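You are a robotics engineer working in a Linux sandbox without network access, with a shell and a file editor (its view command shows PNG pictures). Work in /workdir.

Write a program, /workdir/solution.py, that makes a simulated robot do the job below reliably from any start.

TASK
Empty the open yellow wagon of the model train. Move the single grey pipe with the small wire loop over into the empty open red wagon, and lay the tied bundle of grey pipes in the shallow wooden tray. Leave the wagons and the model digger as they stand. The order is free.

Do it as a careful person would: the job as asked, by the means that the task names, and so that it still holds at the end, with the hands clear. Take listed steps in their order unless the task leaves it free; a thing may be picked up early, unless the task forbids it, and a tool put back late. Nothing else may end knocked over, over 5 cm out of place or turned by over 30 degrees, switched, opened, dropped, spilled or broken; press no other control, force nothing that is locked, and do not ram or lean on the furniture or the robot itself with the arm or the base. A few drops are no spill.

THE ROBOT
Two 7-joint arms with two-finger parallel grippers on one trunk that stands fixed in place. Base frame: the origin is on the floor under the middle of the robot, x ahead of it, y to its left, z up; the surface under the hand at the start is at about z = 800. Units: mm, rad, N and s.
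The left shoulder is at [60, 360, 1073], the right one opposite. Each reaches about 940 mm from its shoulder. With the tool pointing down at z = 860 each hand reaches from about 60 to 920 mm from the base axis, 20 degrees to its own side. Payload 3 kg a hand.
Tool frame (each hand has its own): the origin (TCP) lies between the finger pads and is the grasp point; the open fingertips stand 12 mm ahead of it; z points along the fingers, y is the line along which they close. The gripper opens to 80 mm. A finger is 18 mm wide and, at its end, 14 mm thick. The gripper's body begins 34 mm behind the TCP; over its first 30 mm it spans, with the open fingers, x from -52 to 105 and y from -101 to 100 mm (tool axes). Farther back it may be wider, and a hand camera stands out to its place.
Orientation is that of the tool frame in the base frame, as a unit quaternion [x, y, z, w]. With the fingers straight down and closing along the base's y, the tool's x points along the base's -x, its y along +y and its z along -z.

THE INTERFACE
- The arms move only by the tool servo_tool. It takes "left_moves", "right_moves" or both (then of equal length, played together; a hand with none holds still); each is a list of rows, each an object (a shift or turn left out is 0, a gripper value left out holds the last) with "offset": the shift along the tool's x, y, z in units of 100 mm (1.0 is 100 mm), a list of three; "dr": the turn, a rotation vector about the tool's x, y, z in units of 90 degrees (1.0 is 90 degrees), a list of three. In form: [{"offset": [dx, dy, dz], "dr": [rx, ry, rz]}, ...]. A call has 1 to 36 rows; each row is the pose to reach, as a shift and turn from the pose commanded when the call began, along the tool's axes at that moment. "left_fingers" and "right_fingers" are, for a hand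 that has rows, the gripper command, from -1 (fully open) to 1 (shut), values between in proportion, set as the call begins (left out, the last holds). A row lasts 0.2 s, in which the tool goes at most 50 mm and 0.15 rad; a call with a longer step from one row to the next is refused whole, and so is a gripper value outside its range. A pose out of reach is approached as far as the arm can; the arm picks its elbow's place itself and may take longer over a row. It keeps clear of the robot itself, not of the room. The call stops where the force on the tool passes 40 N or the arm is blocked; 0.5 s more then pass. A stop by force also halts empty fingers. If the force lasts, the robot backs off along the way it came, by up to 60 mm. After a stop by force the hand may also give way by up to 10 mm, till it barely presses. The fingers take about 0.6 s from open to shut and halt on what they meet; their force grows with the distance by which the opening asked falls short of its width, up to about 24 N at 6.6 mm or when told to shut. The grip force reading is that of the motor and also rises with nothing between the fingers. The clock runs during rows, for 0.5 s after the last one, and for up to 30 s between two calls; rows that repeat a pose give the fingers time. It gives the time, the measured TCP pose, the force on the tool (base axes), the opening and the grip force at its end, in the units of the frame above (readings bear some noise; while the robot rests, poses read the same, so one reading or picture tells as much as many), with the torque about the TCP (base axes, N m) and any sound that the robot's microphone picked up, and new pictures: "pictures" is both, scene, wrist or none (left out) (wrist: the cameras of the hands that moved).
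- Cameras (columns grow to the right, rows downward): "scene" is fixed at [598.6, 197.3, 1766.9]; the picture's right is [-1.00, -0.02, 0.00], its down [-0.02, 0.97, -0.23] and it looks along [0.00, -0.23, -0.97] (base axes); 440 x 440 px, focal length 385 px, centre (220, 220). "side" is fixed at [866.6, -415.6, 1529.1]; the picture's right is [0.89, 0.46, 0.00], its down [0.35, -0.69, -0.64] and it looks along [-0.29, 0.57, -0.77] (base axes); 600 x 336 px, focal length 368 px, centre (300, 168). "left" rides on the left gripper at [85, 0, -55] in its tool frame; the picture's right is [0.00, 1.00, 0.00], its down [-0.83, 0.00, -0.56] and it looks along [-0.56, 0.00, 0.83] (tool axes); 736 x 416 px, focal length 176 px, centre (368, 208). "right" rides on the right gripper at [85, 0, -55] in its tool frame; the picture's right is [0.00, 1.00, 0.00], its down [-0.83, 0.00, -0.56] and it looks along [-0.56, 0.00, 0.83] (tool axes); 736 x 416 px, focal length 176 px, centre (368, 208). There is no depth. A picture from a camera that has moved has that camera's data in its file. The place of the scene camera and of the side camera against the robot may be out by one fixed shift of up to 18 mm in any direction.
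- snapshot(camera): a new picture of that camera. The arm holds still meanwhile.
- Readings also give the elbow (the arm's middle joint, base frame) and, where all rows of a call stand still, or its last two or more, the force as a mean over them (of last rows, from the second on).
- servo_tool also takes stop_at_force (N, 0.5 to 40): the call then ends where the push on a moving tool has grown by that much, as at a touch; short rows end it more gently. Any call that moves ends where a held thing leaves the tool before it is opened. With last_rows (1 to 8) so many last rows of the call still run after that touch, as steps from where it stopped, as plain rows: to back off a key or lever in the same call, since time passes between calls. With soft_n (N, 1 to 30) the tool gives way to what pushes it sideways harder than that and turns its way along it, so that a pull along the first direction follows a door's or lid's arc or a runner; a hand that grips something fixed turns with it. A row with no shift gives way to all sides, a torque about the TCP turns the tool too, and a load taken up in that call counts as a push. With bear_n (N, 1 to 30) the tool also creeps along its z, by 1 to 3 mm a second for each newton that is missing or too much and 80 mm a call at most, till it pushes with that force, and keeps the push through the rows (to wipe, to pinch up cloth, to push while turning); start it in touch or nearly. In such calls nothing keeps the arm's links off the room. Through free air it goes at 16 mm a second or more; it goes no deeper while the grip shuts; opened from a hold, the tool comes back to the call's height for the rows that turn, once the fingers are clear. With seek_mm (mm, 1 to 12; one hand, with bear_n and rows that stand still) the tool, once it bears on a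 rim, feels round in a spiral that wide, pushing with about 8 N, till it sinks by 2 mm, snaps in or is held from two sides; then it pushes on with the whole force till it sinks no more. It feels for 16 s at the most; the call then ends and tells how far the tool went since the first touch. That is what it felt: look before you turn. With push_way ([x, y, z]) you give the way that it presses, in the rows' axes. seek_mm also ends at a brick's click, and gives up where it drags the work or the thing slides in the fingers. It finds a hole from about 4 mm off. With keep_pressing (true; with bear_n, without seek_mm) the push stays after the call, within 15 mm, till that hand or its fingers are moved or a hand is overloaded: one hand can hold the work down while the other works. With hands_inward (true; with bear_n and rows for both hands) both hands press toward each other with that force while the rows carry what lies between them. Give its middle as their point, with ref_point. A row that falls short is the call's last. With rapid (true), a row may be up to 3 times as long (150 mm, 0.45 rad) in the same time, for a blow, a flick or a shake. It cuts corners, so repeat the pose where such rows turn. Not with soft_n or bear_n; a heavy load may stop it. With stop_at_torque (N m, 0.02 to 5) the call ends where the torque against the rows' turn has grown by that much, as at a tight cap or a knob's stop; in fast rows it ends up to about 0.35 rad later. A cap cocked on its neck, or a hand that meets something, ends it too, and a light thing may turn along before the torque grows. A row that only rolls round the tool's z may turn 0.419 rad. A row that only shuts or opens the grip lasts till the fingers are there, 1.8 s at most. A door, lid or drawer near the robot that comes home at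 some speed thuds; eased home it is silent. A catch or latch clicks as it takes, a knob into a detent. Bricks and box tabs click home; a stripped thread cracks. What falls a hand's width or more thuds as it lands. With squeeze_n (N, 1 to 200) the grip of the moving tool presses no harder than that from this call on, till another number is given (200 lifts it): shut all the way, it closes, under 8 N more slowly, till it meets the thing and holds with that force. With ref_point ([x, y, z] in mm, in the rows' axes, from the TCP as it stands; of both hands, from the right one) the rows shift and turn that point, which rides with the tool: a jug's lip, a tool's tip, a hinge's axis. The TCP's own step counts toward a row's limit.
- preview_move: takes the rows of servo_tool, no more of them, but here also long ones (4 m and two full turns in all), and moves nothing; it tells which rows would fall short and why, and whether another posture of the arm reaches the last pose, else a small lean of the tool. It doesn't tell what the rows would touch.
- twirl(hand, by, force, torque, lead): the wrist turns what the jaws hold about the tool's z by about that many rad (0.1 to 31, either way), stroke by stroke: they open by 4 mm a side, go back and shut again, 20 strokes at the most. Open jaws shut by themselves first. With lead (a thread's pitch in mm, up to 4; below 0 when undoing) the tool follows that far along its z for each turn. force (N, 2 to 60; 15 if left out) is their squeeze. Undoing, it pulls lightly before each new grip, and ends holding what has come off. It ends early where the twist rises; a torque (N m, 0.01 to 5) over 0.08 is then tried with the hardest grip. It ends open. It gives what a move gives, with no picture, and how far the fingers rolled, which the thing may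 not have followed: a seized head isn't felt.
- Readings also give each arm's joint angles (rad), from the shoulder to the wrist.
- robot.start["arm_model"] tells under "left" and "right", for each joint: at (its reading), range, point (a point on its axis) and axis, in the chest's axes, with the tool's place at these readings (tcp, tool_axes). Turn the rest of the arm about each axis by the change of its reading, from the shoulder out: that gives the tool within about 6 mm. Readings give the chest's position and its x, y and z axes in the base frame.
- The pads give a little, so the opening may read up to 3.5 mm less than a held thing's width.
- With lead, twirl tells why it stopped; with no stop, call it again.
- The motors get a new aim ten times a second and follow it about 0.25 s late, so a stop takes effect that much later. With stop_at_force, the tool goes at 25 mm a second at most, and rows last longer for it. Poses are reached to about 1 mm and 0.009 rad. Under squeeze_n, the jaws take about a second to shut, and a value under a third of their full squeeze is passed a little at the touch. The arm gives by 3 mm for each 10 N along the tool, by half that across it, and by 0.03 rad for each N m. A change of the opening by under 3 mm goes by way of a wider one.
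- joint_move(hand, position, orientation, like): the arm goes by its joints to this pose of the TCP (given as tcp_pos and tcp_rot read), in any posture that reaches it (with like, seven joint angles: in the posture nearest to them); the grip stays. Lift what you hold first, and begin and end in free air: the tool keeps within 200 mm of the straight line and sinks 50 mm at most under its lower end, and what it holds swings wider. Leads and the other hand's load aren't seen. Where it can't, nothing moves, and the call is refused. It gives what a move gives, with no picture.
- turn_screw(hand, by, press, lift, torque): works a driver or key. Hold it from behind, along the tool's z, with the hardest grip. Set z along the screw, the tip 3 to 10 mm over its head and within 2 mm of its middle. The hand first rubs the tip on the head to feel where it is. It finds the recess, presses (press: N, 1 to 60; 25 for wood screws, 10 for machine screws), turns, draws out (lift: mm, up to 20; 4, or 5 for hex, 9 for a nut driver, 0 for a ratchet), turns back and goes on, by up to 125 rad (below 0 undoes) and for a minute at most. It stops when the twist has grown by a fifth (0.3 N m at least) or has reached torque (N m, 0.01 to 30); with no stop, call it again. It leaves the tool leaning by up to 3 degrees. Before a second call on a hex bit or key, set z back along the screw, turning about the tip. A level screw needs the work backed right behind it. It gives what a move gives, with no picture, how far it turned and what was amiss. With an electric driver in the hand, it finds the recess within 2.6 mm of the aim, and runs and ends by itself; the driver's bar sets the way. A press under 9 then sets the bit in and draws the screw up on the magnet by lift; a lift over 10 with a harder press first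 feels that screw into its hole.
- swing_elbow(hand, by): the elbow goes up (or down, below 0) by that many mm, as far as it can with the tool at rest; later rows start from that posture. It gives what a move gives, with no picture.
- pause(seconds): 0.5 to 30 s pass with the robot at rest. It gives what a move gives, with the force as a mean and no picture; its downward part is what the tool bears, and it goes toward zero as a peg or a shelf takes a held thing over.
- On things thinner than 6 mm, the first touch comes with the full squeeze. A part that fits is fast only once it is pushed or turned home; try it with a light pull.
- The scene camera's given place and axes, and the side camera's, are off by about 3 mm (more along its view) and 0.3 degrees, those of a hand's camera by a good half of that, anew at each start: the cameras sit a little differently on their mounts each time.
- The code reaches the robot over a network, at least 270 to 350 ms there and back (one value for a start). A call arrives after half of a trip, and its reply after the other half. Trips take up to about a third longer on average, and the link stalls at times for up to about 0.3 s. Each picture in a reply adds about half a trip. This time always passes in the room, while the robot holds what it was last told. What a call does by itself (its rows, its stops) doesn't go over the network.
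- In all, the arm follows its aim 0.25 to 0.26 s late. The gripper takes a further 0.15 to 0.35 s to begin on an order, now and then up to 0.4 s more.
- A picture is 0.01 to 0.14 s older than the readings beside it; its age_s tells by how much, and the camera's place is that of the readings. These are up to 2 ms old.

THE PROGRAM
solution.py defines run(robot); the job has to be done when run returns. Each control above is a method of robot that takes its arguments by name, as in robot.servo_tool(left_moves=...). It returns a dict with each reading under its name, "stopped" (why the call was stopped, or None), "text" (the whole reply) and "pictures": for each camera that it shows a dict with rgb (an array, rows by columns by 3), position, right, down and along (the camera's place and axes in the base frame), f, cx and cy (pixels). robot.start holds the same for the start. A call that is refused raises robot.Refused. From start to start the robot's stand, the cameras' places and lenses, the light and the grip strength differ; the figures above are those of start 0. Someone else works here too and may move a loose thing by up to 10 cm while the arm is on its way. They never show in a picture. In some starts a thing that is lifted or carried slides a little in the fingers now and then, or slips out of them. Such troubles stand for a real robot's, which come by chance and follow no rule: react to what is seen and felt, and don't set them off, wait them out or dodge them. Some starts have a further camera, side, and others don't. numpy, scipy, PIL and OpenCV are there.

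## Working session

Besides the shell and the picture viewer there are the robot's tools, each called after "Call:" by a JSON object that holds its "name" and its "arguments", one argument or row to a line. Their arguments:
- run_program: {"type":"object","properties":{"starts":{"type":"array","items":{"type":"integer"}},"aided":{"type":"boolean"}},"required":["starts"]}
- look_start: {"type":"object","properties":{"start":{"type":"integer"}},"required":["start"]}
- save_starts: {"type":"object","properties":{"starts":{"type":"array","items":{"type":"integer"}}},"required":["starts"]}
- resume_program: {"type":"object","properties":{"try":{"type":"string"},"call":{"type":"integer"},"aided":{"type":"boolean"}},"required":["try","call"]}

Start 0 reads:
time: 0.0
left_tcp_pos: [546.4, 330.1, 1060.4]
left_tcp_rot: [0.0, 1.0, 0.0, 0.0]
left_ft_force: [0.2, 0.1, -0.2]
left_ft_torque: [0.0, -0.02, -0.01]
left_opening: 80.2
left_finger_force: 0.2
left_joint angles: [-0.014, -0.168, 0.072, 2.288, 0.014, 1.019, 0.051]
left_elbow: [89.0, 356.1, 1398.0]
right_tcp_pos: [523.1, -161.5, 1002.3]
right_tcp_rot: [0.0, 1.0, 0.0, 0.0]
right_ft_force: [-0.2, -0.1, 0.8]
right_ft_torque: [-0.01, 0.01, -0.02]
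right_opening: 80.0
right_finger_force: 0.0
right_joint angles: [0.33, -0.044, 0.077, 2.313, 0.003, 0.874, 0.403]
right_elbow: [124.5, -331.3, 1390.2]
chest position: [-0.1, -0.1, 1072.9]
chest axes: [[1.0, -0.0002, 0.0], [0.0002, 1.0, 0.0], [0.0, 0.0, 1.0]]
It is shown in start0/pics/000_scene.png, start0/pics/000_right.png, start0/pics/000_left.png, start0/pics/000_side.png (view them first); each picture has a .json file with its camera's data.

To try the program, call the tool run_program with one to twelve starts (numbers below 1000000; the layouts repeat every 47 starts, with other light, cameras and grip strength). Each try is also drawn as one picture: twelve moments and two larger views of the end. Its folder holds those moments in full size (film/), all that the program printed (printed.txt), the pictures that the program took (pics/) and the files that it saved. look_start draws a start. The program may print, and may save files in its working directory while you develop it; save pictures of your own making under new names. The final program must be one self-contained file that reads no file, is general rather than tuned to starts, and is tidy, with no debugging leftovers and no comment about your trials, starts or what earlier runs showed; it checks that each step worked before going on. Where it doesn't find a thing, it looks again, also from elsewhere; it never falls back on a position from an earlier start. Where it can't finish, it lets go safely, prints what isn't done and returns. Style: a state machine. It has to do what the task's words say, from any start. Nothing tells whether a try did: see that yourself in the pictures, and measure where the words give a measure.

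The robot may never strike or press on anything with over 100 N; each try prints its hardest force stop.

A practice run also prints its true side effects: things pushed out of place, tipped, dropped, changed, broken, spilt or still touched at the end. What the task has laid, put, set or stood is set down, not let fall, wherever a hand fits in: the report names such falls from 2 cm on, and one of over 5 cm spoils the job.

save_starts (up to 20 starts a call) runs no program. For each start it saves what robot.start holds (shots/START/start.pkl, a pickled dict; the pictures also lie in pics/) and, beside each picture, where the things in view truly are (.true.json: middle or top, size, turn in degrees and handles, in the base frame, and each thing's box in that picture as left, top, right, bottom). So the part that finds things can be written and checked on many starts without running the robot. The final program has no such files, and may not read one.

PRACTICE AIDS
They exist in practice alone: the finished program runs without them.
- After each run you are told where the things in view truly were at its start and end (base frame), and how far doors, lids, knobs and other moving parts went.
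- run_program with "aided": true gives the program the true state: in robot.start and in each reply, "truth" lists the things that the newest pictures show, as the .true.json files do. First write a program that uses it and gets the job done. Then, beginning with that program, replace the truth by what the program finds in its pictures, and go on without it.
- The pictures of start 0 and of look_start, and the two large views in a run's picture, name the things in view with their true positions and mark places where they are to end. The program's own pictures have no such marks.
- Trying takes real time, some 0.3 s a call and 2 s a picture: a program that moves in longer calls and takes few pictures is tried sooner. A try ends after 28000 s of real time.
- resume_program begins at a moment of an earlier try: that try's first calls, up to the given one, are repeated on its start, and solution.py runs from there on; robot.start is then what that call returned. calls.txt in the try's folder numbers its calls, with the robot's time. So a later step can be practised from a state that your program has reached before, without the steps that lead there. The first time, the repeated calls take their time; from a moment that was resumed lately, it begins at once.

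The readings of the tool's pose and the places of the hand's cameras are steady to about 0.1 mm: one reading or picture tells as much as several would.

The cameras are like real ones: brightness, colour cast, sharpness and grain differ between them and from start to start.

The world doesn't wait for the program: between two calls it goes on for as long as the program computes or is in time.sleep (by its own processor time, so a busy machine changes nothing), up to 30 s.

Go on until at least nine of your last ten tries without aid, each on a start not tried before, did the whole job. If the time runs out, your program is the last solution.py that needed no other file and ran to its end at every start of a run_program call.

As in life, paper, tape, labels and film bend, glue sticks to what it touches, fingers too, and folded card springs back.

```bash
cd /workdir; ls -laR . | head -50; for f in start0/pics/*.json; do echo $f; cat $f; echo; done; nproc; free -g; python3 -c "import cv2, scipy, numpy; print(cv2.__version__, scipy.__version__, numpy.__version__)"; pip list 2>/dev/null
```

```text
.:
total 16
drwxr-xr-x  4 agent agent 4096 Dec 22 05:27 .
drwxr-xr-x 22 root  root  4096 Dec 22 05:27 ..
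drwxr-xr-x  2 agent agent 4096 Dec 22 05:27 pics
drwxr-xr-x  3 agent agent 4096 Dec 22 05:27 start0

./pics:
total 8
drwxr-xr-x 2 agent agent 4096 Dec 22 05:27 .
drwxr-xr-x 4 agent agent 4096 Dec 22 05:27 ..

./start0:
total 12
drwxr-xr-x 3 agent agent 4096 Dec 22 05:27 .
drwxr-xr-x 4 agent agent 4096 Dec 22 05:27 ..
drwxr-xr-x 2 agent agent 4096 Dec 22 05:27 pics

./start0/pics:
total 1384
drwxr-xr-x 2 agent agent   4096 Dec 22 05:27 .
drwxr-xr-x 3 agent agent   4096 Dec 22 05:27 ..
-rw-r--r-- 1 agent agent    191 Jan  1  1970 000_left.json
-rw-r--r-- 1 agent agent 393127 Jan  1  1970 000_left.png
-rw-r--r-- 1 agent agent    192 Jan  1  1970 000_right.json
-rw-r--r-- 1 agent agent 375158 Jan  1  1970 000_right.png
-rw-r--r-- 1 agent agent    196 Jan  1  1970 000_scene.json
-rw-r--r-- 1 agent agent 295428 Jan  1  1970 000_scene.png
-rw-r--r-- 1 agent agent    195 Jan  1  1970 000_side.json
-rw-r--r-- 1 agent agent 320930 Jan  1  1970 000_side.png
start0/pics/000_left.json
{"position": [462.3, 330.2, 1114.8], "right": [-0.0005, 1.0, 0.0006], "down": [0.827, 0.0001, 0.5621], "along": [0.5621, 0.0007, -0.827], "f": 176.4, "cx": 368.0, "cy": 208.0, "age_s": 0.049}
start0/pics/000_right.json
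{"position": [437.5, -160.8, 1056.6], "right": [-0.0005, 1.0, 0.0005], "down": [0.827, 0.0001, 0.5622], "along": [0.5622, 0.0007, -0.827], "f": 176.4, "cx": 368.0, "cy": 208.0, "age_s": 0.045}
start0/pics/000_scene.json
{"position": [598.6, 197.3, 1766.9], "right": [-0.9998, -0.0199, 0.0], "down": [-0.0194, 0.974, -0.2257], "along": [0.0045, -0.2256, -0.9742], "f": 384.6, "cx": 220.0, "cy": 220.0, "age_s": 0.067}
start0/pics/000_side.json
{"position": [866.6, -415.6, 1529.1], "right": [0.8893, 0.4574, 0.0], "down": [0.3529, -0.6862, -0.6361], "along": [-0.291, 0.5657, -0.7716], "f": 368.2, "cx": 300.0, "cy": 168.0, "age_s": 0.087}
2
               total        used        free      shared  buff/cache   available
Mem:               3           0           3           0           0           3
Swap:              0           0           0
4.12.0 1.16.1 2.3.5
```

View /workdir/start0/pics/000_scene.png

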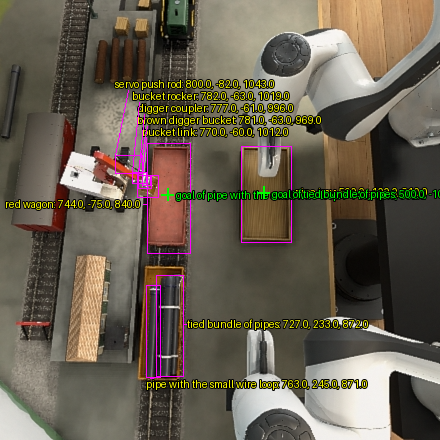

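View /workdir/start0/pics/000_right.png

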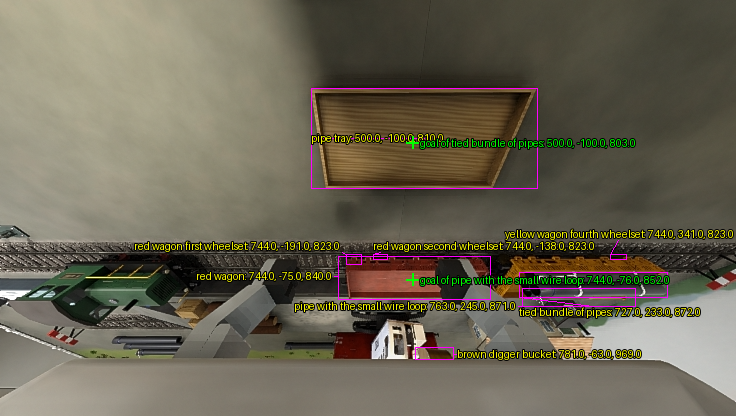

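View /workdir/start0/pics/000_left.png

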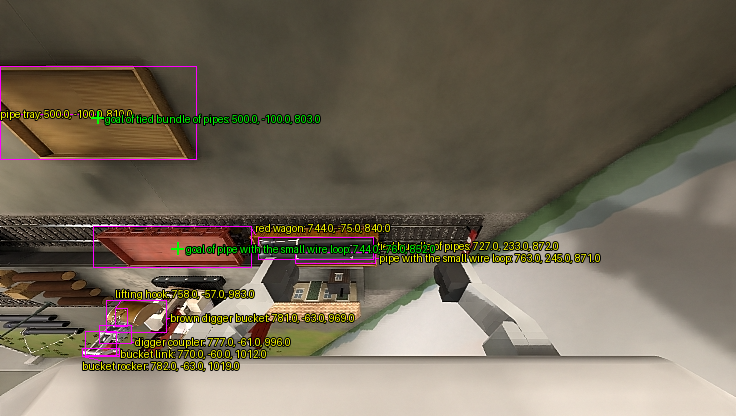

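View /workdir/start0/pics/000_side.png

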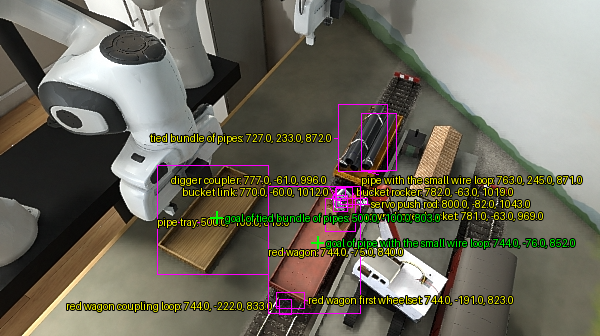

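Call:
{"name": "save_starts", "arguments": {
  "starts": [0,1,2,3,4,5,6,7,8,9,10,11,12,13,14,15,16,17,18,19]
}}

```text
shots/0: start.pkl, pics/000_scene.true.json, pics/000_right.true.json, pics/000_left.true.json, pics/000_side.true.json
shots/1: start.pkl, pics/000_scene.true.json, pics/000_right.true.json, pics/000_left.true.json, pics/000_side.true.json
shots/2: start.pkl, pics/000_scene.true.json, pics/000_right.true.json, pics/000_left.true.json, pics/000_side.true.json
shots/3: start.pkl, pics/000_scene.true.json, pics/000_right.true.json, pics/000_left.true.json, pics/000_side.true.json
shots/4: start.pkl, pics/000_scene.true.json, pics/000_right.true.json, pics/000_left.true.json, pics/000_side.true.json
shots/5: start.pkl, pics/000_scene.true.json, pics/000_right.true.json, pics/000_left.true.json, pics/000_side.true.json
shots/6: start.pkl, pics/000_scene.true.json, pics/000_right.true.json, pics/000_left.true.json, pics/000_side.true.json
shots/7: start.pkl, pics/000_scene.true.json, pics/000_right.true.json, pics/000_left.true.json, pics/000_side.true.json
shots/8: start.pkl, pics/000_scene.true.json, pics/000_right.true.json, pics/000_left.true.json, pics/000_side.true.json
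shots/9: start.pkl, pics/000_scene.true.json, pics/000_right.true.json, pics/000_left.true.json, pics/000_side.true.json
shots/10: start.pkl, pics/000_scene.true.json, pics/000_right.true.json, pics/000_left.true.json, pics/000_side.true.json
shots/11: start.pkl, pics/000_scene.true.json, pics/000_right.true.json, pics/000_left.true.json, pics/000_side.true.json
shots/12: start.pkl, pics/000_scene.true.json, pics/000_right.true.json, pics/000_left.true.json, pics/000_side.true.json
shots/13: start.pkl, pics/000_scene.true.json, pics/000_right.true.json, pics/000_left.true.json, pics/000_side.true.json
shots/14: start.pkl, pics/000_scene.true.json, pics/000_right.true.json, pics/000_left.true.json, pics/000_side.true.json
shots/15: start.pkl, pics/000_scene.true.json, pics/000_right.true.json, pics/000_left.true.json, pics/000_side.true.json
shots/16: start.pkl, pics/000_scene.true.json, pics/000_right.true.json, pics/000_left.true.json, pics/000_side.true.json
shots/17: start.pkl, pics/000_scene.true.json, pics/000_right.true.json, pics/000_left.true.json, pics/000_side.true.json
shots/18: start.pkl, pics/000_scene.true.json, pics/000_right.true.json, pics/000_left.true.json, pics/000_side.true.json
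shots/19: start.pkl, pics/000_scene.true.json, pics/000_right.true.json, pics/000_left.true.json, pics/000_side.true.json
```

```bash
cd /workdir; ls -R shots/0; cat shots/0/pics/000_scene.true.json; echo; python3 -c "
import pickle
d=pickle.load(open('shots/0/start.pkl','rb'))
for k,v in d.items():
    if k=='pictures':
        for c,p in v.items(): print(c,{a:(b.shape if a=='rgb' else b) for a,b in p.items()})
    else: print(k,repr(v))
"
```

```text
shots/0:
pics
start.pkl

shots/0/pics:
000_left.json
000_left.png
000_left.true.json
000_right.json
000_right.png
000_right.true.json
000_scene.json
000_scene.png
000_scene.true.json
000_side.json
000_side.png
000_side.true.json
{"time_s": 0.0, "things": [{"name": "pipe with the small wire loop", "centre": [763.0, 245.0, 871.0], "size": [200.0, 24.0, 39.0], "yaw": -90.0, "tilt": 0, "foot_top_z": [851.0, 891.0], "box": [146, 285, 160, 377]}, {"name": "red wagon bed", "top": [744.0, -76.0, 852.0], "size": [238.0, 80.0], "yaw": -90.0}, {"name": "tied bundle of pipes", "centre": [727.0, 233.0, 872.0], "size": [215.0, 49.0, 41.0], "yaw": -90.0, "tilt": 0, "foot_top_z": [851.0, 892.0], "box": [156, 275, 183, 376]}, {"name": "pipe tray", "top": [500.0, -100.0, 803.0], "size": [238.0, 112.0], "yaw": -90.0}, {"name": "pipe tray", "centre": [500.0, -100.0, 810.0], "size": [250.0, 124.0, 20.0], "yaw": -90.0, "tilt": 0, "foot_top_z": [800.0, 820.0], "box": [241, 146, 291, 242]}, {"name": "lifting hook", "centre": [758.0, -57.0, 983.0], "moves": "turns", "axis": [0.24, 0.97, 0.0], "pivot": [765.0, -59.0, 992.0], "now": -0.0, "shut_open": [0.0, 70.0]}, {"name": "bucket link", "centre": [770.0, -60.0, 1012.0], "moves": "turns", "axis": [0.24, 0.97, 0.0], "pivot": [772.0, -61.0, 1023.0], "now": 0.0, "shut_open": [0.0, 80.0], "box": [142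, 175, 150, 185]}, {"name": "brown digger bucket", "centre": [781.0, -63.0, 969.0], "size": [49.0, 57.0, 39.0], "yaw": -117.0, "tilt": 160, "foot_top_z": [939.0, 999.0], "box": [137, 175, 158, 197]}, {"name": "digger coupler", "centre": [777.0, -61.0, 996.0], "moves": "turns", "axis": [0.24, 0.97, 0.0], "pivot": [782.0, -63.0, 1003.0], "now": -0.0, "shut_open": [0.0, 22.0], "box": [138, 175, 151, 188]}, {"name": "bucket rocker", "centre": [782.0, -63.0, 1019.0], "moves": "turns", "axis": [0.24, 0.97, 0.0], "pivot": [792.0, -66.0, 1014.0], "now": -0.0, "shut_open": [0.0, 80.0], "box": [132, 172, 146, 183]}, {"name": "red wagon coupling loop", "centre": [744.0, -222.0, 833.0], "moves": "turns", "axis": [-1.0, 0.0, 0.0], "pivot": [744.0, -207.0, 833.0], "now": -0.0, "shut_open": [0.0, 50.0]}, {"name": "red wagon", "centre": [744.0, -75.0, 840.0], "size": [285.0, 95.0, 47.0], "yaw": -90.0, "tilt": 0, "foot_top_z": [816.0, 863.0], "box": [147, 143, 190, 253]}, {"name": "red wagon second wheelset", "centre": [744.0, -138.0, 823.0], "moves": "turns", "axis": [1.0, 0.0, 0.0], "pivot": [744.0, -138.0, 823.0], "now": 0.0, "shut_open": [0.0, 360.0]}, {"name": "red wagon first wheelset", "centre": [744.0, -191.0, 823.0], "moves": "turns", "axis": [1.0, 0.0, 0.0], "pivot": [744.0, -191.0, 823.0], "now": 0.0, "shut_open": [0.0, 360.0]}, {"name": "servo push rod", "centre": [800.0, -82.0, 1043.0], "moves": "turns", "axis": [0.24, 0.97, 0.0], "pivot": [823.0, -73.0, 1067.0], "now": 0.0, "shut_open": [0.0, 80.0], "box": [115, 155, 142, 173]}, {"name": "yellow wagon fourth wheelset", "centre": [744.0, 341.0, 823.0], "moves": "turns", "axis": [1.0, 0.0, 0.0], "pivot": [744.0, 341.0, 823.0], "now": -0.0, "shut_open": [0.0, 360.0]}]}
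stopped None
text 'time: 0.0\nleft_tcp_pos: [546.4, 330.1, 1060.4]\nleft_tcp_rot: [0.0, 1.0, 0.0, 0.0]\nleft_ft_force: [0.2, 0.1, -0.2]\nleft_ft_torque: [0.0, -0.02, -0.01]\nleft_opening: 80.2\nleft_finger_force: 0.2\nleft_joint angles: [-0.014, -0.168, 0.072, 2.288, 0.014, 1.019, 0.051]\nleft_elbow: [89.0, 356.1, 1398.0]\nright_tcp_pos: [523.1, -161.5, 1002.3]\nright_tcp_rot: [0.0, 1.0, 0.0, 0.0]\nright_ft_force: [-0.2, -0.1, 0.8]\nright_ft_torque: [-0.01, 0.01, -0.02]\nright_opening: 80.0\nright_finger_force: 0.0\nright_joint angles: [0.33, -0.044, 0.077, 2.313, 0.003, 0.874, 0.403]\nright_elbow: [124.5, -331.3, 1390.2]\nchest position: [-0.1, -0.1, 1072.9]\nchest axes: [[1.0, -0.0002, 0.0], [0.0002, 1.0, 0.0], [0.0, 0.0, 1.0]]'
time 0.0
left_tcp_pos [546.4, 330.1, 1060.4]
left_tcp_rot [0.0, 1.0, 0.0, 0.0]
left_ft_force [0.2, 0.1, -0.2]
left_ft_torque [0.0, -0.02, -0.01]
left_opening 80.2
left_finger_force 0.2
left_joint angles [-0.014, -0.168, 0.072, 2.288, 0.014, 1.019, 0.051]
left_elbow [89.0, 356.1, 1398.0]
right_tcp_pos [523.1, -161.5, 1002.3]
right_tcp_rot [0.0, 1.0, 0.0, 0.0]
right_ft_force [-0.2, -0.1, 0.8]
right_ft_torque [-0.01, 0.01, -0.02]
right_opening 80.0
right_finger_force 0.0
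right_joint angles [0.33, -0.044, 0.077, 2.313, 0.003, 0.874, 0.403]
right_elbow [124.5, -331.3, 1390.2]
chest position [-0.1, -0.1, 1072.9]
chest axes [[1.0, -0.0002, 0.0], [0.0002, 1.0, 0.0], [0.0, 0.0, 1.0]]
scene {'position': array([ 598.6,  197.3, 1766.9]), 'right': array([-0.9998, -0.0199,  0.    ]), 'down': array([-0.0194,  0.974 , -0.2257]), 'along': array([ 0.0045, -0.2256, -0.9742]), 'f': 384.6, 'cx': 220.0, 'cy': 220.0, 'age_s': 0.067, 'rgb': (440, 440, 3)}
right {'position': array([ 437.5, -160.8, 1056.6]), 'right': array([-5.e-04,  1.e+00,  5.e-04]), 'down': array([8.270e-01, 1.000e-04, 5.622e-01]), 'along': array([ 5.622e-01,  7.000e-04, -8.270e-01]), 'f': 176.4, 'cx': 368.0, 'cy': 208.0, 'age_s': 0.045, 'rgb': (416, 736, 3)}
left {'position': array([ 462.3,  330.2, 1114.8]), 'right': array([-5.e-04,  1.e+00,  6.e-04]), 'down': array([8.270e-01, 1.000e-04, 5.621e-01]), 'along': array([ 5.621e-01,  7.000e-04, -8.270e-01]), 'f': 176.4, 'cx': 368.0, 'cy': 208.0, 'age_s': 0.049, 'rgb': (416, 736, 3)}
side {'position': array([ 866.6, -415.6, 1529.1]), 'right': array([0.8893, 0.4574, 0.    ]), 'down': array([ 0.3529, -0.6862, -0.6361]), 'along': array([-0.291 ,  0.5657, -0.7716]), 'f': 368.2, 'cx': 300.0, 'cy': 168.0, 'age_s': 0.087, 'rgb': (336, 600, 3)}
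arm_model {'left': {'at': [-0.01344, -0.16685, 0.07191, 2.28848, 0.01414, 1.01945, 0.04992], 'range': [[-2.86234, 2.86234], [-1.72788, 1.72788], [-2.86234, 2.86234], [0.10472, 3.03687], [-2.86234, 2.86234], [-0.57596, 3.12414], [-3.64774, 2.07694]], 'point': [[60.0, 360.0, 0.0], [60.0, 360.0, 0.0], [7.5, 359.3, 311.6], [88.8, 354.5, 325.3], [458.6, 334.7, 194.4], [458.6, 334.7, 194.4], [546.4, 330.3, 87.4]], 'axis': [[0.0, 0.0, -1.0], [-0.0134, 0.9999, 0.0], [0.166, 0.0022, -0.9861], [0.0575, 0.9983, 0.0119], [-0.8508, 0.0427, 0.5238], [0.0502, 0.9987, 0.0], [0.0, 0.0, 1.0]], 'slides': [False, False, False, False, False, False, False], 'tcp': [546.4, 330.3, -12.6], 'tool_axes': [[-1.0, 0.0002, 0.0], [0.0002, 1.0, 0.0], [0.0, 0.0, -1.0]]}, 'right': {'at': [0.32917, -0.04416, 0.07592, 2.31186, 0.00436, 0.87371, 0.40247], 'range': [[-2.86234, 2.86234], [-1.72788, 1.72788], [-2.86234, 2.86234], [0.10472, 3.03687], [-2.86234, 2.86234], [-0.57596, 3.12414], [-3.64774, 2.07694]], 'point': [[60.0, -360.0, 0.0], [60.0, -360.0, 0.0], [46.8, -364.5, 315.7], [122.5, -332.0, 319.3], [442.0, -195.7, 136.1], [442.0, -195.7, 136.1], [523.0, -161.2, 29.1]], 'axis': [[0.0, 0.0, 1.0], [-0.3233, 0.9463, 0.0], [-0.0418, -0.0143, 0.999], [-0.3941, 0.9191, -0.0034], [0.7055, 0.3002, -0.642], [-0.3916, 0.9202, 0.0], [0.0001, 0.0, -1.0]], 'slides': [False, False, False, False, False, False, False], 'tcp': [523.0, -161.2, -70.9], 'tool_axes': [[-1.0, 0.0002, -0.0001], [0.0002, 1.0, 0.0], [0.0001, 0.0, -1.0]]}}
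```

Call:
{"name": "save_starts", "arguments": {
  "starts": [20,21,22,23,24,25,26,27,28,29,30,31,32,33,34,35]
}}

```text
shots/20: start.pkl, pics/000_scene.true.json, pics/000_right.true.json, pics/000_left.true.json, pics/000_side.true.json
shots/21: start.pkl, pics/000_scene.true.json, pics/000_right.true.json, pics/000_left.true.json, pics/000_side.true.json
shots/22: start.pkl, pics/000_scene.true.json, pics/000_right.true.json, pics/000_left.true.json, pics/000_side.true.json
shots/23: start.pkl, pics/000_scene.true.json, pics/000_right.true.json, pics/000_left.true.json, pics/000_side.true.json
shots/24: start.pkl, pics/000_scene.true.json, pics/000_right.true.json, pics/000_left.true.json, pics/000_side.true.json
shots/25: start.pkl, pics/000_scene.true.json, pics/000_right.true.json, pics/000_left.true.json, pics/000_side.true.json
shots/26: start.pkl, pics/000_scene.true.json, pics/000_right.true.json, pics/000_left.true.json, pics/000_side.true.json
shots/27: start.pkl, pics/000_scene.true.json, pics/000_right.true.json, pics/000_left.true.json, pics/000_side.true.json
shots/28: start.pkl, pics/000_scene.true.json, pics/000_right.true.json, pics/000_left.true.json, pics/000_side.true.json
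shots/29: start.pkl, pics/000_scene.true.json, pics/000_right.true.json, pics/000_left.true.json, pics/000_side.true.json
shots/30: start.pkl, pics/000_scene.true.json, pics/000_right.true.json, pics/000_left.true.json, pics/000_side.true.json
shots/31: start.pkl, pics/000_scene.true.json, pics/000_right.true.json, pics/000_left.true.json, pics/000_side.true.json
shots/32: start.pkl, pics/000_scene.true.json, pics/000_right.true.json, pics/000_left.true.json, pics/000_side.true.json
shots/33: start.pkl, pics/000_scene.true.json, pics/000_right.true.json, pics/000_left.true.json, pics/000_side.true.json
shots/34: start.pkl, pics/000_scene.true.json, pics/000_right.true.json, pics/000_left.true.json, pics/000_side.true.json
shots/35: start.pkl, pics/000_scene.true.json, pics/000_right.true.json, pics/000_left.true.json, pics/000_side.true.json
```

```bash
cd /workdir; mkdir -p dev; cat > dev/common.py <<'E'
import pickle, json, glob, numpy as np
def load(s):
    return pickle.load(open(f'/workdir/shots/{s}/start.pkl','rb'))
def truth(s):
    out={}
    for f in sorted(glob.glob(f'/workdir/shots/{s}/pics/*.true.json')):
        for t in json.load(open(f))['things']:
            key=t['name']+('_top' if 'top' in t else '')
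            out.setdefault(key,t)
    return out
E
python3 - <<'E'
import sys; sys.path.insert(0,'dev')
from common import *
names=set()
for s in range(36):
    T=truth(s); d=load(s)
    names|=set(T)
    def f(n):
        t=T.get(n)
        if not t: return '-'
        return f"{[int(v) for v in t.get('centre',t.get('top'))]} {[int(v) for v in t.get('size',[])]} {t.get('yaw')}"
    print(s,'P',f('pipe with the small wire loop'),'B',f('tied bundle of pipes'),'R',f('red wagon'))
    print('    T',f('pipe tray'),'K',f('brown digger bucket'), list(d['pictures']), d['left_tcp_pos'],d['right_tcp_pos'])
print(names)
E
```

```text
0 P [763, 245, 871] [200, 24, 39] -90.0 B [727, 233, 872] [215, 49, 41] -90.0 R [744, -75, 840] [285, 95, 47] -90.0
    T [500, -100, 810] [250, 124, 20] -90.0 K [781, -63, 969] [49, 57, 39] -117.0 ['scene', 'right', 'left', 'side'] [546.4, 330.1, 1060.4] [523.1, -161.5, 1002.3]
1 P [763, 195, 871] [200, 24, 39] -90.0 B [727, 183, 872] [215, 49, 41] -90.0 R [744, -125, 840] [285, 95, 47] -90.0
    T [500, -150, 810] [250, 124, 20] -90.0 K [781, -113, 969] [49, 57, 39] -117.0 ['scene', 'right', 'left', 'side'] [356.7, 657.1, 1009.0] [535.9, -254.2, 1083.7]
2 P [663, 245, 871] [200, 24, 39] -90.0 B [627, 233, 872] [215, 49, 41] -90.0 R -
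    T - K [681, -63, 969] [49, 57, 39] -117.0 ['scene', 'right', 'left', 'side'] [328.5, 683.0, 1029.6] [647.4, -242.6, 1083.0]
3 P [713, 245, 871] [200, 24, 39] -90.0 B [677, 233, 872] [215, 49, 41] -90.0 R [694, -75, 840] [285, 95, 47] -90.0
    T - K [731, -63, 969] [49, 57, 39] -117.0 ['scene', 'right', 'left', 'side'] [607.0, 294.6, 1035.3] [561.8, -115.7, 1073.0]
4 P [713, 195, 871] [200, 24, 39] -90.0 B [677, 183, 872] [215, 49, 41] -90.0 R -
    T - K [731, -113, 969] [49, 57, 39] -117.0 ['scene', 'right', 'left', 'side'] [603.3, 337.7, 1056.9] [629.3, -254.6, 1089.5]
5 P [663, 195, 871] [200, 24, 39] -90.0 B [627, 183, 872] [215, 49, 41] -90.0 R [644, -125, 840] [285, 95, 47] -90.0
    T - K [681, -113, 969] [49, 57, 39] -117.0 ['scene', 'right', 'left', 'side'] [582.8, 255.3, 1086.3] [585.7, -209.4, 1033.7]
6 P [763, 245, 871] [200, 24, 39] -90.0 B [727, 233, 872] [215, 49, 41] -90.0 R -
    T - K [781, -63, 969] [49, 57, 39] -117.0 ['scene', 'right', 'left', 'side'] [552.1, 252.8, 1028.1] [622.3, -195.0, 1104.4]
7 P [763, 195, 871] [200, 24, 39] -90.0 B [727, 183, 872] [215, 49, 41] -90.0 R -
    T - K [781, -113, 969] [49, 57, 39] -117.0 ['scene', 'right', 'left', 'side'] [560.2, 291.9, 1019.3] [615.3, -287.4, 1108.7]
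8 P [663, 245, 871] [200, 24, 39] -90.0 B [627, 233, 872] [215, 49, 41] -90.0 R -
    T - K [681, -63, 969] [49, 57, 39] -117.0 ['scene', 'right', 'left', 'side'] [623.0, 317.1, 1062.3] [526.1, -163.5, 1097.5]
9 P [713, 245, 871] [200, 24, 39] -90.0 B [677, 234, 872] [215, 49, 41] -90.0 R [694, -75, 840] [285, 95, 47] -90.0
    T - K [731, -62, 969] [49, 57, 39] -117.0 ['scene', 'right', 'left', 'side'] [575.8, 371.8, 1053.2] [613.9, -243.5, 1034.0]
10 P [713, 195, 871] [200, 24, 39] -90.0 B [677, 183, 872] [215, 49, 41] -90.0 R [694, -125, 840] [285, 95, 47] -90.0
    T - K [731, -113, 969] [49, 57, 39] -117.0 ['scene', 'right', 'left', 'side'] [555.1, 239.3, 1037.6] [614.4, -164.4, 1099.4]
11 P [663, 195, 871] [200, 24, 39] -90.0 B [627, 183, 872] [215, 49, 41] -90.0 R [644, -125, 840] [285, 95, 47] -90.0
    T - K [681, -113, 969] [49, 57, 39] -117.0 ['scene', 'right', 'left', 'side'] [569.7, 218.1, 1069.5] [599.2, -200.9, 1090.4]
12 P [763, 245, 871] [200, 24, 39] -90.0 B [727, 233, 872] [215, 49, 41] -90.0 R [744, -75, 840] [285, 95, 47] -90.0
    T - K [781, -63, 969] [49, 57, 39] -117.0 ['scene', 'right', 'left', 'side'] [599.3, 315.5, 1060.5] [658.3, -147.0, 1073.8]
13 P [763, 195, 871] [200, 24, 39] -90.0 B [727, 183, 872] [215, 49, 41] -90.0 R [744, -125, 840] [285, 95, 47] -90.0
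    T - K [781, -113, 969] [49, 57, 39] -117.0 ['scene', 'right', 'left', 'side'] [589.8, 248.1, 1035.7] [652.2, -184.9, 1060.9]
14 P [663, 245, 871] [200, 24, 39] -90.0 B [627, 233, 872] [215, 49, 41] -90.0 R [644, -75, 840] [285, 95, 47] -90.0
    T - K [681, -63, 969] [49, 57, 39] -117.0 ['scene', 'right', 'left', 'side'] [493.0, 312.8, 1032.1] [630.8, -217.7, 1038.3]
15 P [713, 245, 871] [200, 24, 39] -90.0 B [677, 233, 872] [215, 49, 41] -90.0 R [694, -75, 840] [285, 95, 47] -90.0
    T [450, -100, 810] [250, 124, 20] -90.0 K [731, -63, 969] [49, 57, 39] -117.0 ['scene', 'right', 'left', 'side'] [610.3, 290.9, 1072.2] [543.4, -144.3, 1054.8]
16 P [713, 195, 871] [200, 24, 39] -90.0 B [677, 183, 872] [215, 49, 41] -90.0 R [694, -125, 840] [285, 95, 47] -90.0
    T [450, -150, 810] [250, 124, 20] -90.0 K [731, -113, 969] [49, 57, 39] -117.0 ['scene', 'right', 'left', 'side'] [551.2, 206.8, 1039.0] [547.3, -210.8, 1066.2]
17 P [663, 195, 871] [200, 24, 39] -90.0 B [627, 183, 872] [215, 49, 41] -90.0 R [644, -125, 840] [285, 95, 47] -90.0
    T - K [681, -113, 969] [49, 57, 39] -117.0 ['scene', 'right', 'left', 'side'] [582.4, 259.6, 1046.2] [589.7, -191.5, 1004.0]
18 P [763, 245, 871] [200, 24, 39] -90.0 B [727, 233, 872] [215, 49, 41] -90.0 R [744, -75, 840] [285, 95, 47] -90.0
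    T [500, -100, 810] [250, 124, 20] -90.0 K [781, -63, 969] [49, 57, 39] -117.0 ['scene', 'right', 'left', 'side'] [608.5, 304.4, 1064.7] [577.0, -150.7, 1067.6]
19 P [763, 195, 871] [200, 24, 39] -90.0 B [727, 183, 872] [215, 49, 41] -90.0 R [744, -125, 840] [285, 95, 47] -90.0
    T [500, -150, 810] [250, 124, 20] -90.0 K [781, -113, 969] [49, 57, 39] -117.0 ['scene', 'right', 'left', 'side'] [518.5, 215.5, 1071.1] [640.1, -270.6, 1013.4]
20 P [663, 245, 871] [200, 24, 39] -90.0 B [627, 233, 872] [215, 49, 41] -90.0 R [644, -75, 840] [285, 95, 47] -90.0
    T - K [681, -63, 969] [49, 57, 39] -117.0 ['scene', 'right', 'left', 'side'] [588.9, 298.7, 1022.6] [537.0, -164.9, 1069.7]
21 P [713, 245, 871] [200, 24, 39] -90.0 B [677, 233, 872] [215, 49, 41] -90.0 R [694, -75, 840] [285, 95, 47] -90.0
    T [450, -100, 810] [250, 124, 20] -90.0 K [731, -63, 969] [49, 57, 39] -117.0 ['scene', 'right', 'left', 'side'] [485.3, 240.0, 1111.1] [493.0, -184.3, 1047.1]
22 P [713, 195, 871] [200, 24, 39] -90.0 B [677, 183, 872] [215, 49, 41] -90.0 R [694, -125, 840] [285, 95, 47] -90.0
    T [450, -150, 810] [250, 124, 20] -90.0 K [731, -113, 969] [49, 57, 39] -117.0 ['scene', 'right', 'left', 'side'] [485.2, 239.0, 1049.3] [474.1, -208.7, 1080.0]
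23 P [663, 195, 871] [200, 24, 39] -90.0 B [627, 183, 872] [215, 49, 41] -90.0 R [644, -125, 840] [285, 95, 47] -90.0
    T - K [681, -113, 969] [49, 57, 39] -117.0 ['scene', 'right', 'left', 'side'] [548.6, 249.5, 1045.2] [492.8, -224.3, 1078.9]
24 P [763, 245, 871] [200, 24, 39] -90.0 B [727, 234, 872] [215, 49, 41] -90.0 R [744, -75, 840] [285, 95, 47] -90.0
    T [500, -100, 810] [250, 124, 20] -90.0 K [781, -62, 969] [49, 57, 39] -117.0 ['scene', 'right', 'left', 'side'] [612.8, 284.1, 1013.2] [597.8, -167.1, 1040.6]
25 P [763, 195, 871] [200, 24, 39] -90.0 B [727, 183, 872] [215, 49, 41] -90.0 R [744, -125, 840] [285, 95, 47] -90.0
    T [500, -150, 810] [250, 124, 20] -90.0 K [781, -113, 969] [49, 57, 39] -117.0 ['scene', 'right', 'left', 'side'] [547.3, 197.3, 1033.4] [547.0, -231.4, 1012.7]
26 P [663, 245, 871] [200, 24, 39] -90.0 B [627, 233, 872] [215, 49, 41] -90.0 R [644, -75, 840] [285, 95, 47] -90.0
    T - K [681, -63, 969] [49, 57, 39] -117.0 ['scene', 'right', 'left', 'side'] [479.2, 252.1, 1084.2] [523.5, -94.9, 1108.2]
27 P [713, 245, 871] [200, 24, 39] -90.0 B [677, 234, 872] [215, 49, 41] -90.0 R -
    T [450, -100, 810] [250, 124, 20] -90.0 K [731, -62, 969] [49, 57, 39] -117.0 ['scene', 'right', 'left', 'side'] [533.3, 364.8, 1015.7] [504.5, -175.2, 1002.6]
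28 P [713, 195, 871] [200, 24, 39] -90.0 B [677, 183, 872] [215, 49, 41] -90.0 R [694, -125, 840] [285, 95, 47] -90.0
    T - K [731, -113, 969] [49, 57, 39] -117.0 ['scene', 'right', 'left', 'side'] [560.1, 225.9, 1096.9] [606.1, -275.8, 1062.8]
29 P [663, 195, 871] [200, 24, 39] -90.0 B [627, 183, 872] [215, 49, 41] -90.0 R [644, -125, 840] [285, 95, 47] -90.0
    T - K [681, -113, 969] [49, 57, 39] -117.0 ['scene', 'right', 'left', 'side'] [628.7, 259.5, 1067.9] [508.5, -211.1, 1044.7]
30 P [763, 195, 871] [200, 24, 39] -90.0 B [727, 183, 872] [215, 49, 41] -90.0 R [744, -125, 840] [285, 95, 47] -90.0
    T - K [781, -113, 969] [49, 57, 39] -117.0 ['scene', 'right', 'left', 'side'] [585.4, 328.7, 1065.6] [621.8, -307.0, 1047.5]
31 P [663, 245, 871] [200, 24, 39] -90.0 B [627, 233, 872] [215, 49, 41] -90.0 R [644, -75, 840] [285, 95, 47] -90.0
    T [400, -100, 810] [250, 124, 20] -90.0 K [681, -63, 969] [49, 57, 39] -117.0 ['scene', 'right', 'left', 'side'] [509.5, 238.3, 1085.2] [500.4, -174.0, 1061.5]
32 P [713, 245, 871] [200, 24, 39] -90.0 B [677, 233, 872] [215, 49, 41] -90.0 R -
    T - K [731, -63, 969] [49, 57, 39] -117.0 ['scene', 'right', 'left', 'side'] [550.1, 325.9, 1035.1] [573.1, -203.3, 1080.7]
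33 P [713, 195, 871] [200, 24, 39] -90.0 B [677, 183, 872] [215, 49, 41] -90.0 R [694, -125, 840] [285, 95, 47] -90.0
    T [450, -150, 810] [250, 124, 20] -90.0 K [731, -113, 969] [49, 57, 39] -117.0 ['scene', 'right', 'left', 'side'] [603.5, 329.6, 1042.5] [579.0, -182.2, 1098.8]
34 P [663, 195, 871] [200, 24, 39] -90.0 B [627, 183, 872] [215, 49, 41] -90.0 R [644, -125, 840] [285, 95, 47] -90.0
    T - K [681, -113, 969] [49, 57, 39] -117.0 ['scene', 'right', 'left', 'side'] [507.6, 240.5, 1051.4] [569.8, -218.8, 1021.0]
35 P [713, 195, 871] [200, 24, 39] -90.0 B [677, 183, 872] [215, 49, 41] -90.0 R -
    T [450, -150, 810] [250, 124, 20] -90.0 K [731, -113, 969] [49, 57, 39] -117.0 ['scene', 'right', 'left', 'side'] [648.6, 235.6, 1106.6] [498.3, -197.1, 1073.4]
{'tied bundle of pipes', 'stick push rod', 'digger coupler', 'red wagon coupling loop', 'lifting hook', 'digger boom', 'yellow wagon second wheelset', 'servo horn', 'red wagon bed_top', 'bucket link', 'red wagon third wheelset', 'pipe tray_top', 'digger cab', 'yellow wagon fourth wheelset', 'pipe tray', 'pipe with the small wire loop', 'yellow wagon third wheelset', 'red wagon first wheelset', 'digger stick', 'bucket rocker', 'model yard hut', 'red wagon second wheelset', 'red wagon', 'stick servo horn', 'brown digger bucket', 'servo push rod', 'yellow wagon'}
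```

```bash
cd /workdir; python3 - <<'E'
import sys; sys.path.insert(0,'dev')
from common import *
from PIL import Image
for k in range(3):
    im=Image.new('RGB',(440*4,440*3))
    for i in range(12):
        d=load(k*12+i)
        im.paste(Image.fromarray(d['pictures']['scene']['rgb']),(440*(i%4),440*(i//4)))
    im.save(f'dev/m{k}.png')
E
```

```text
(no output)
```

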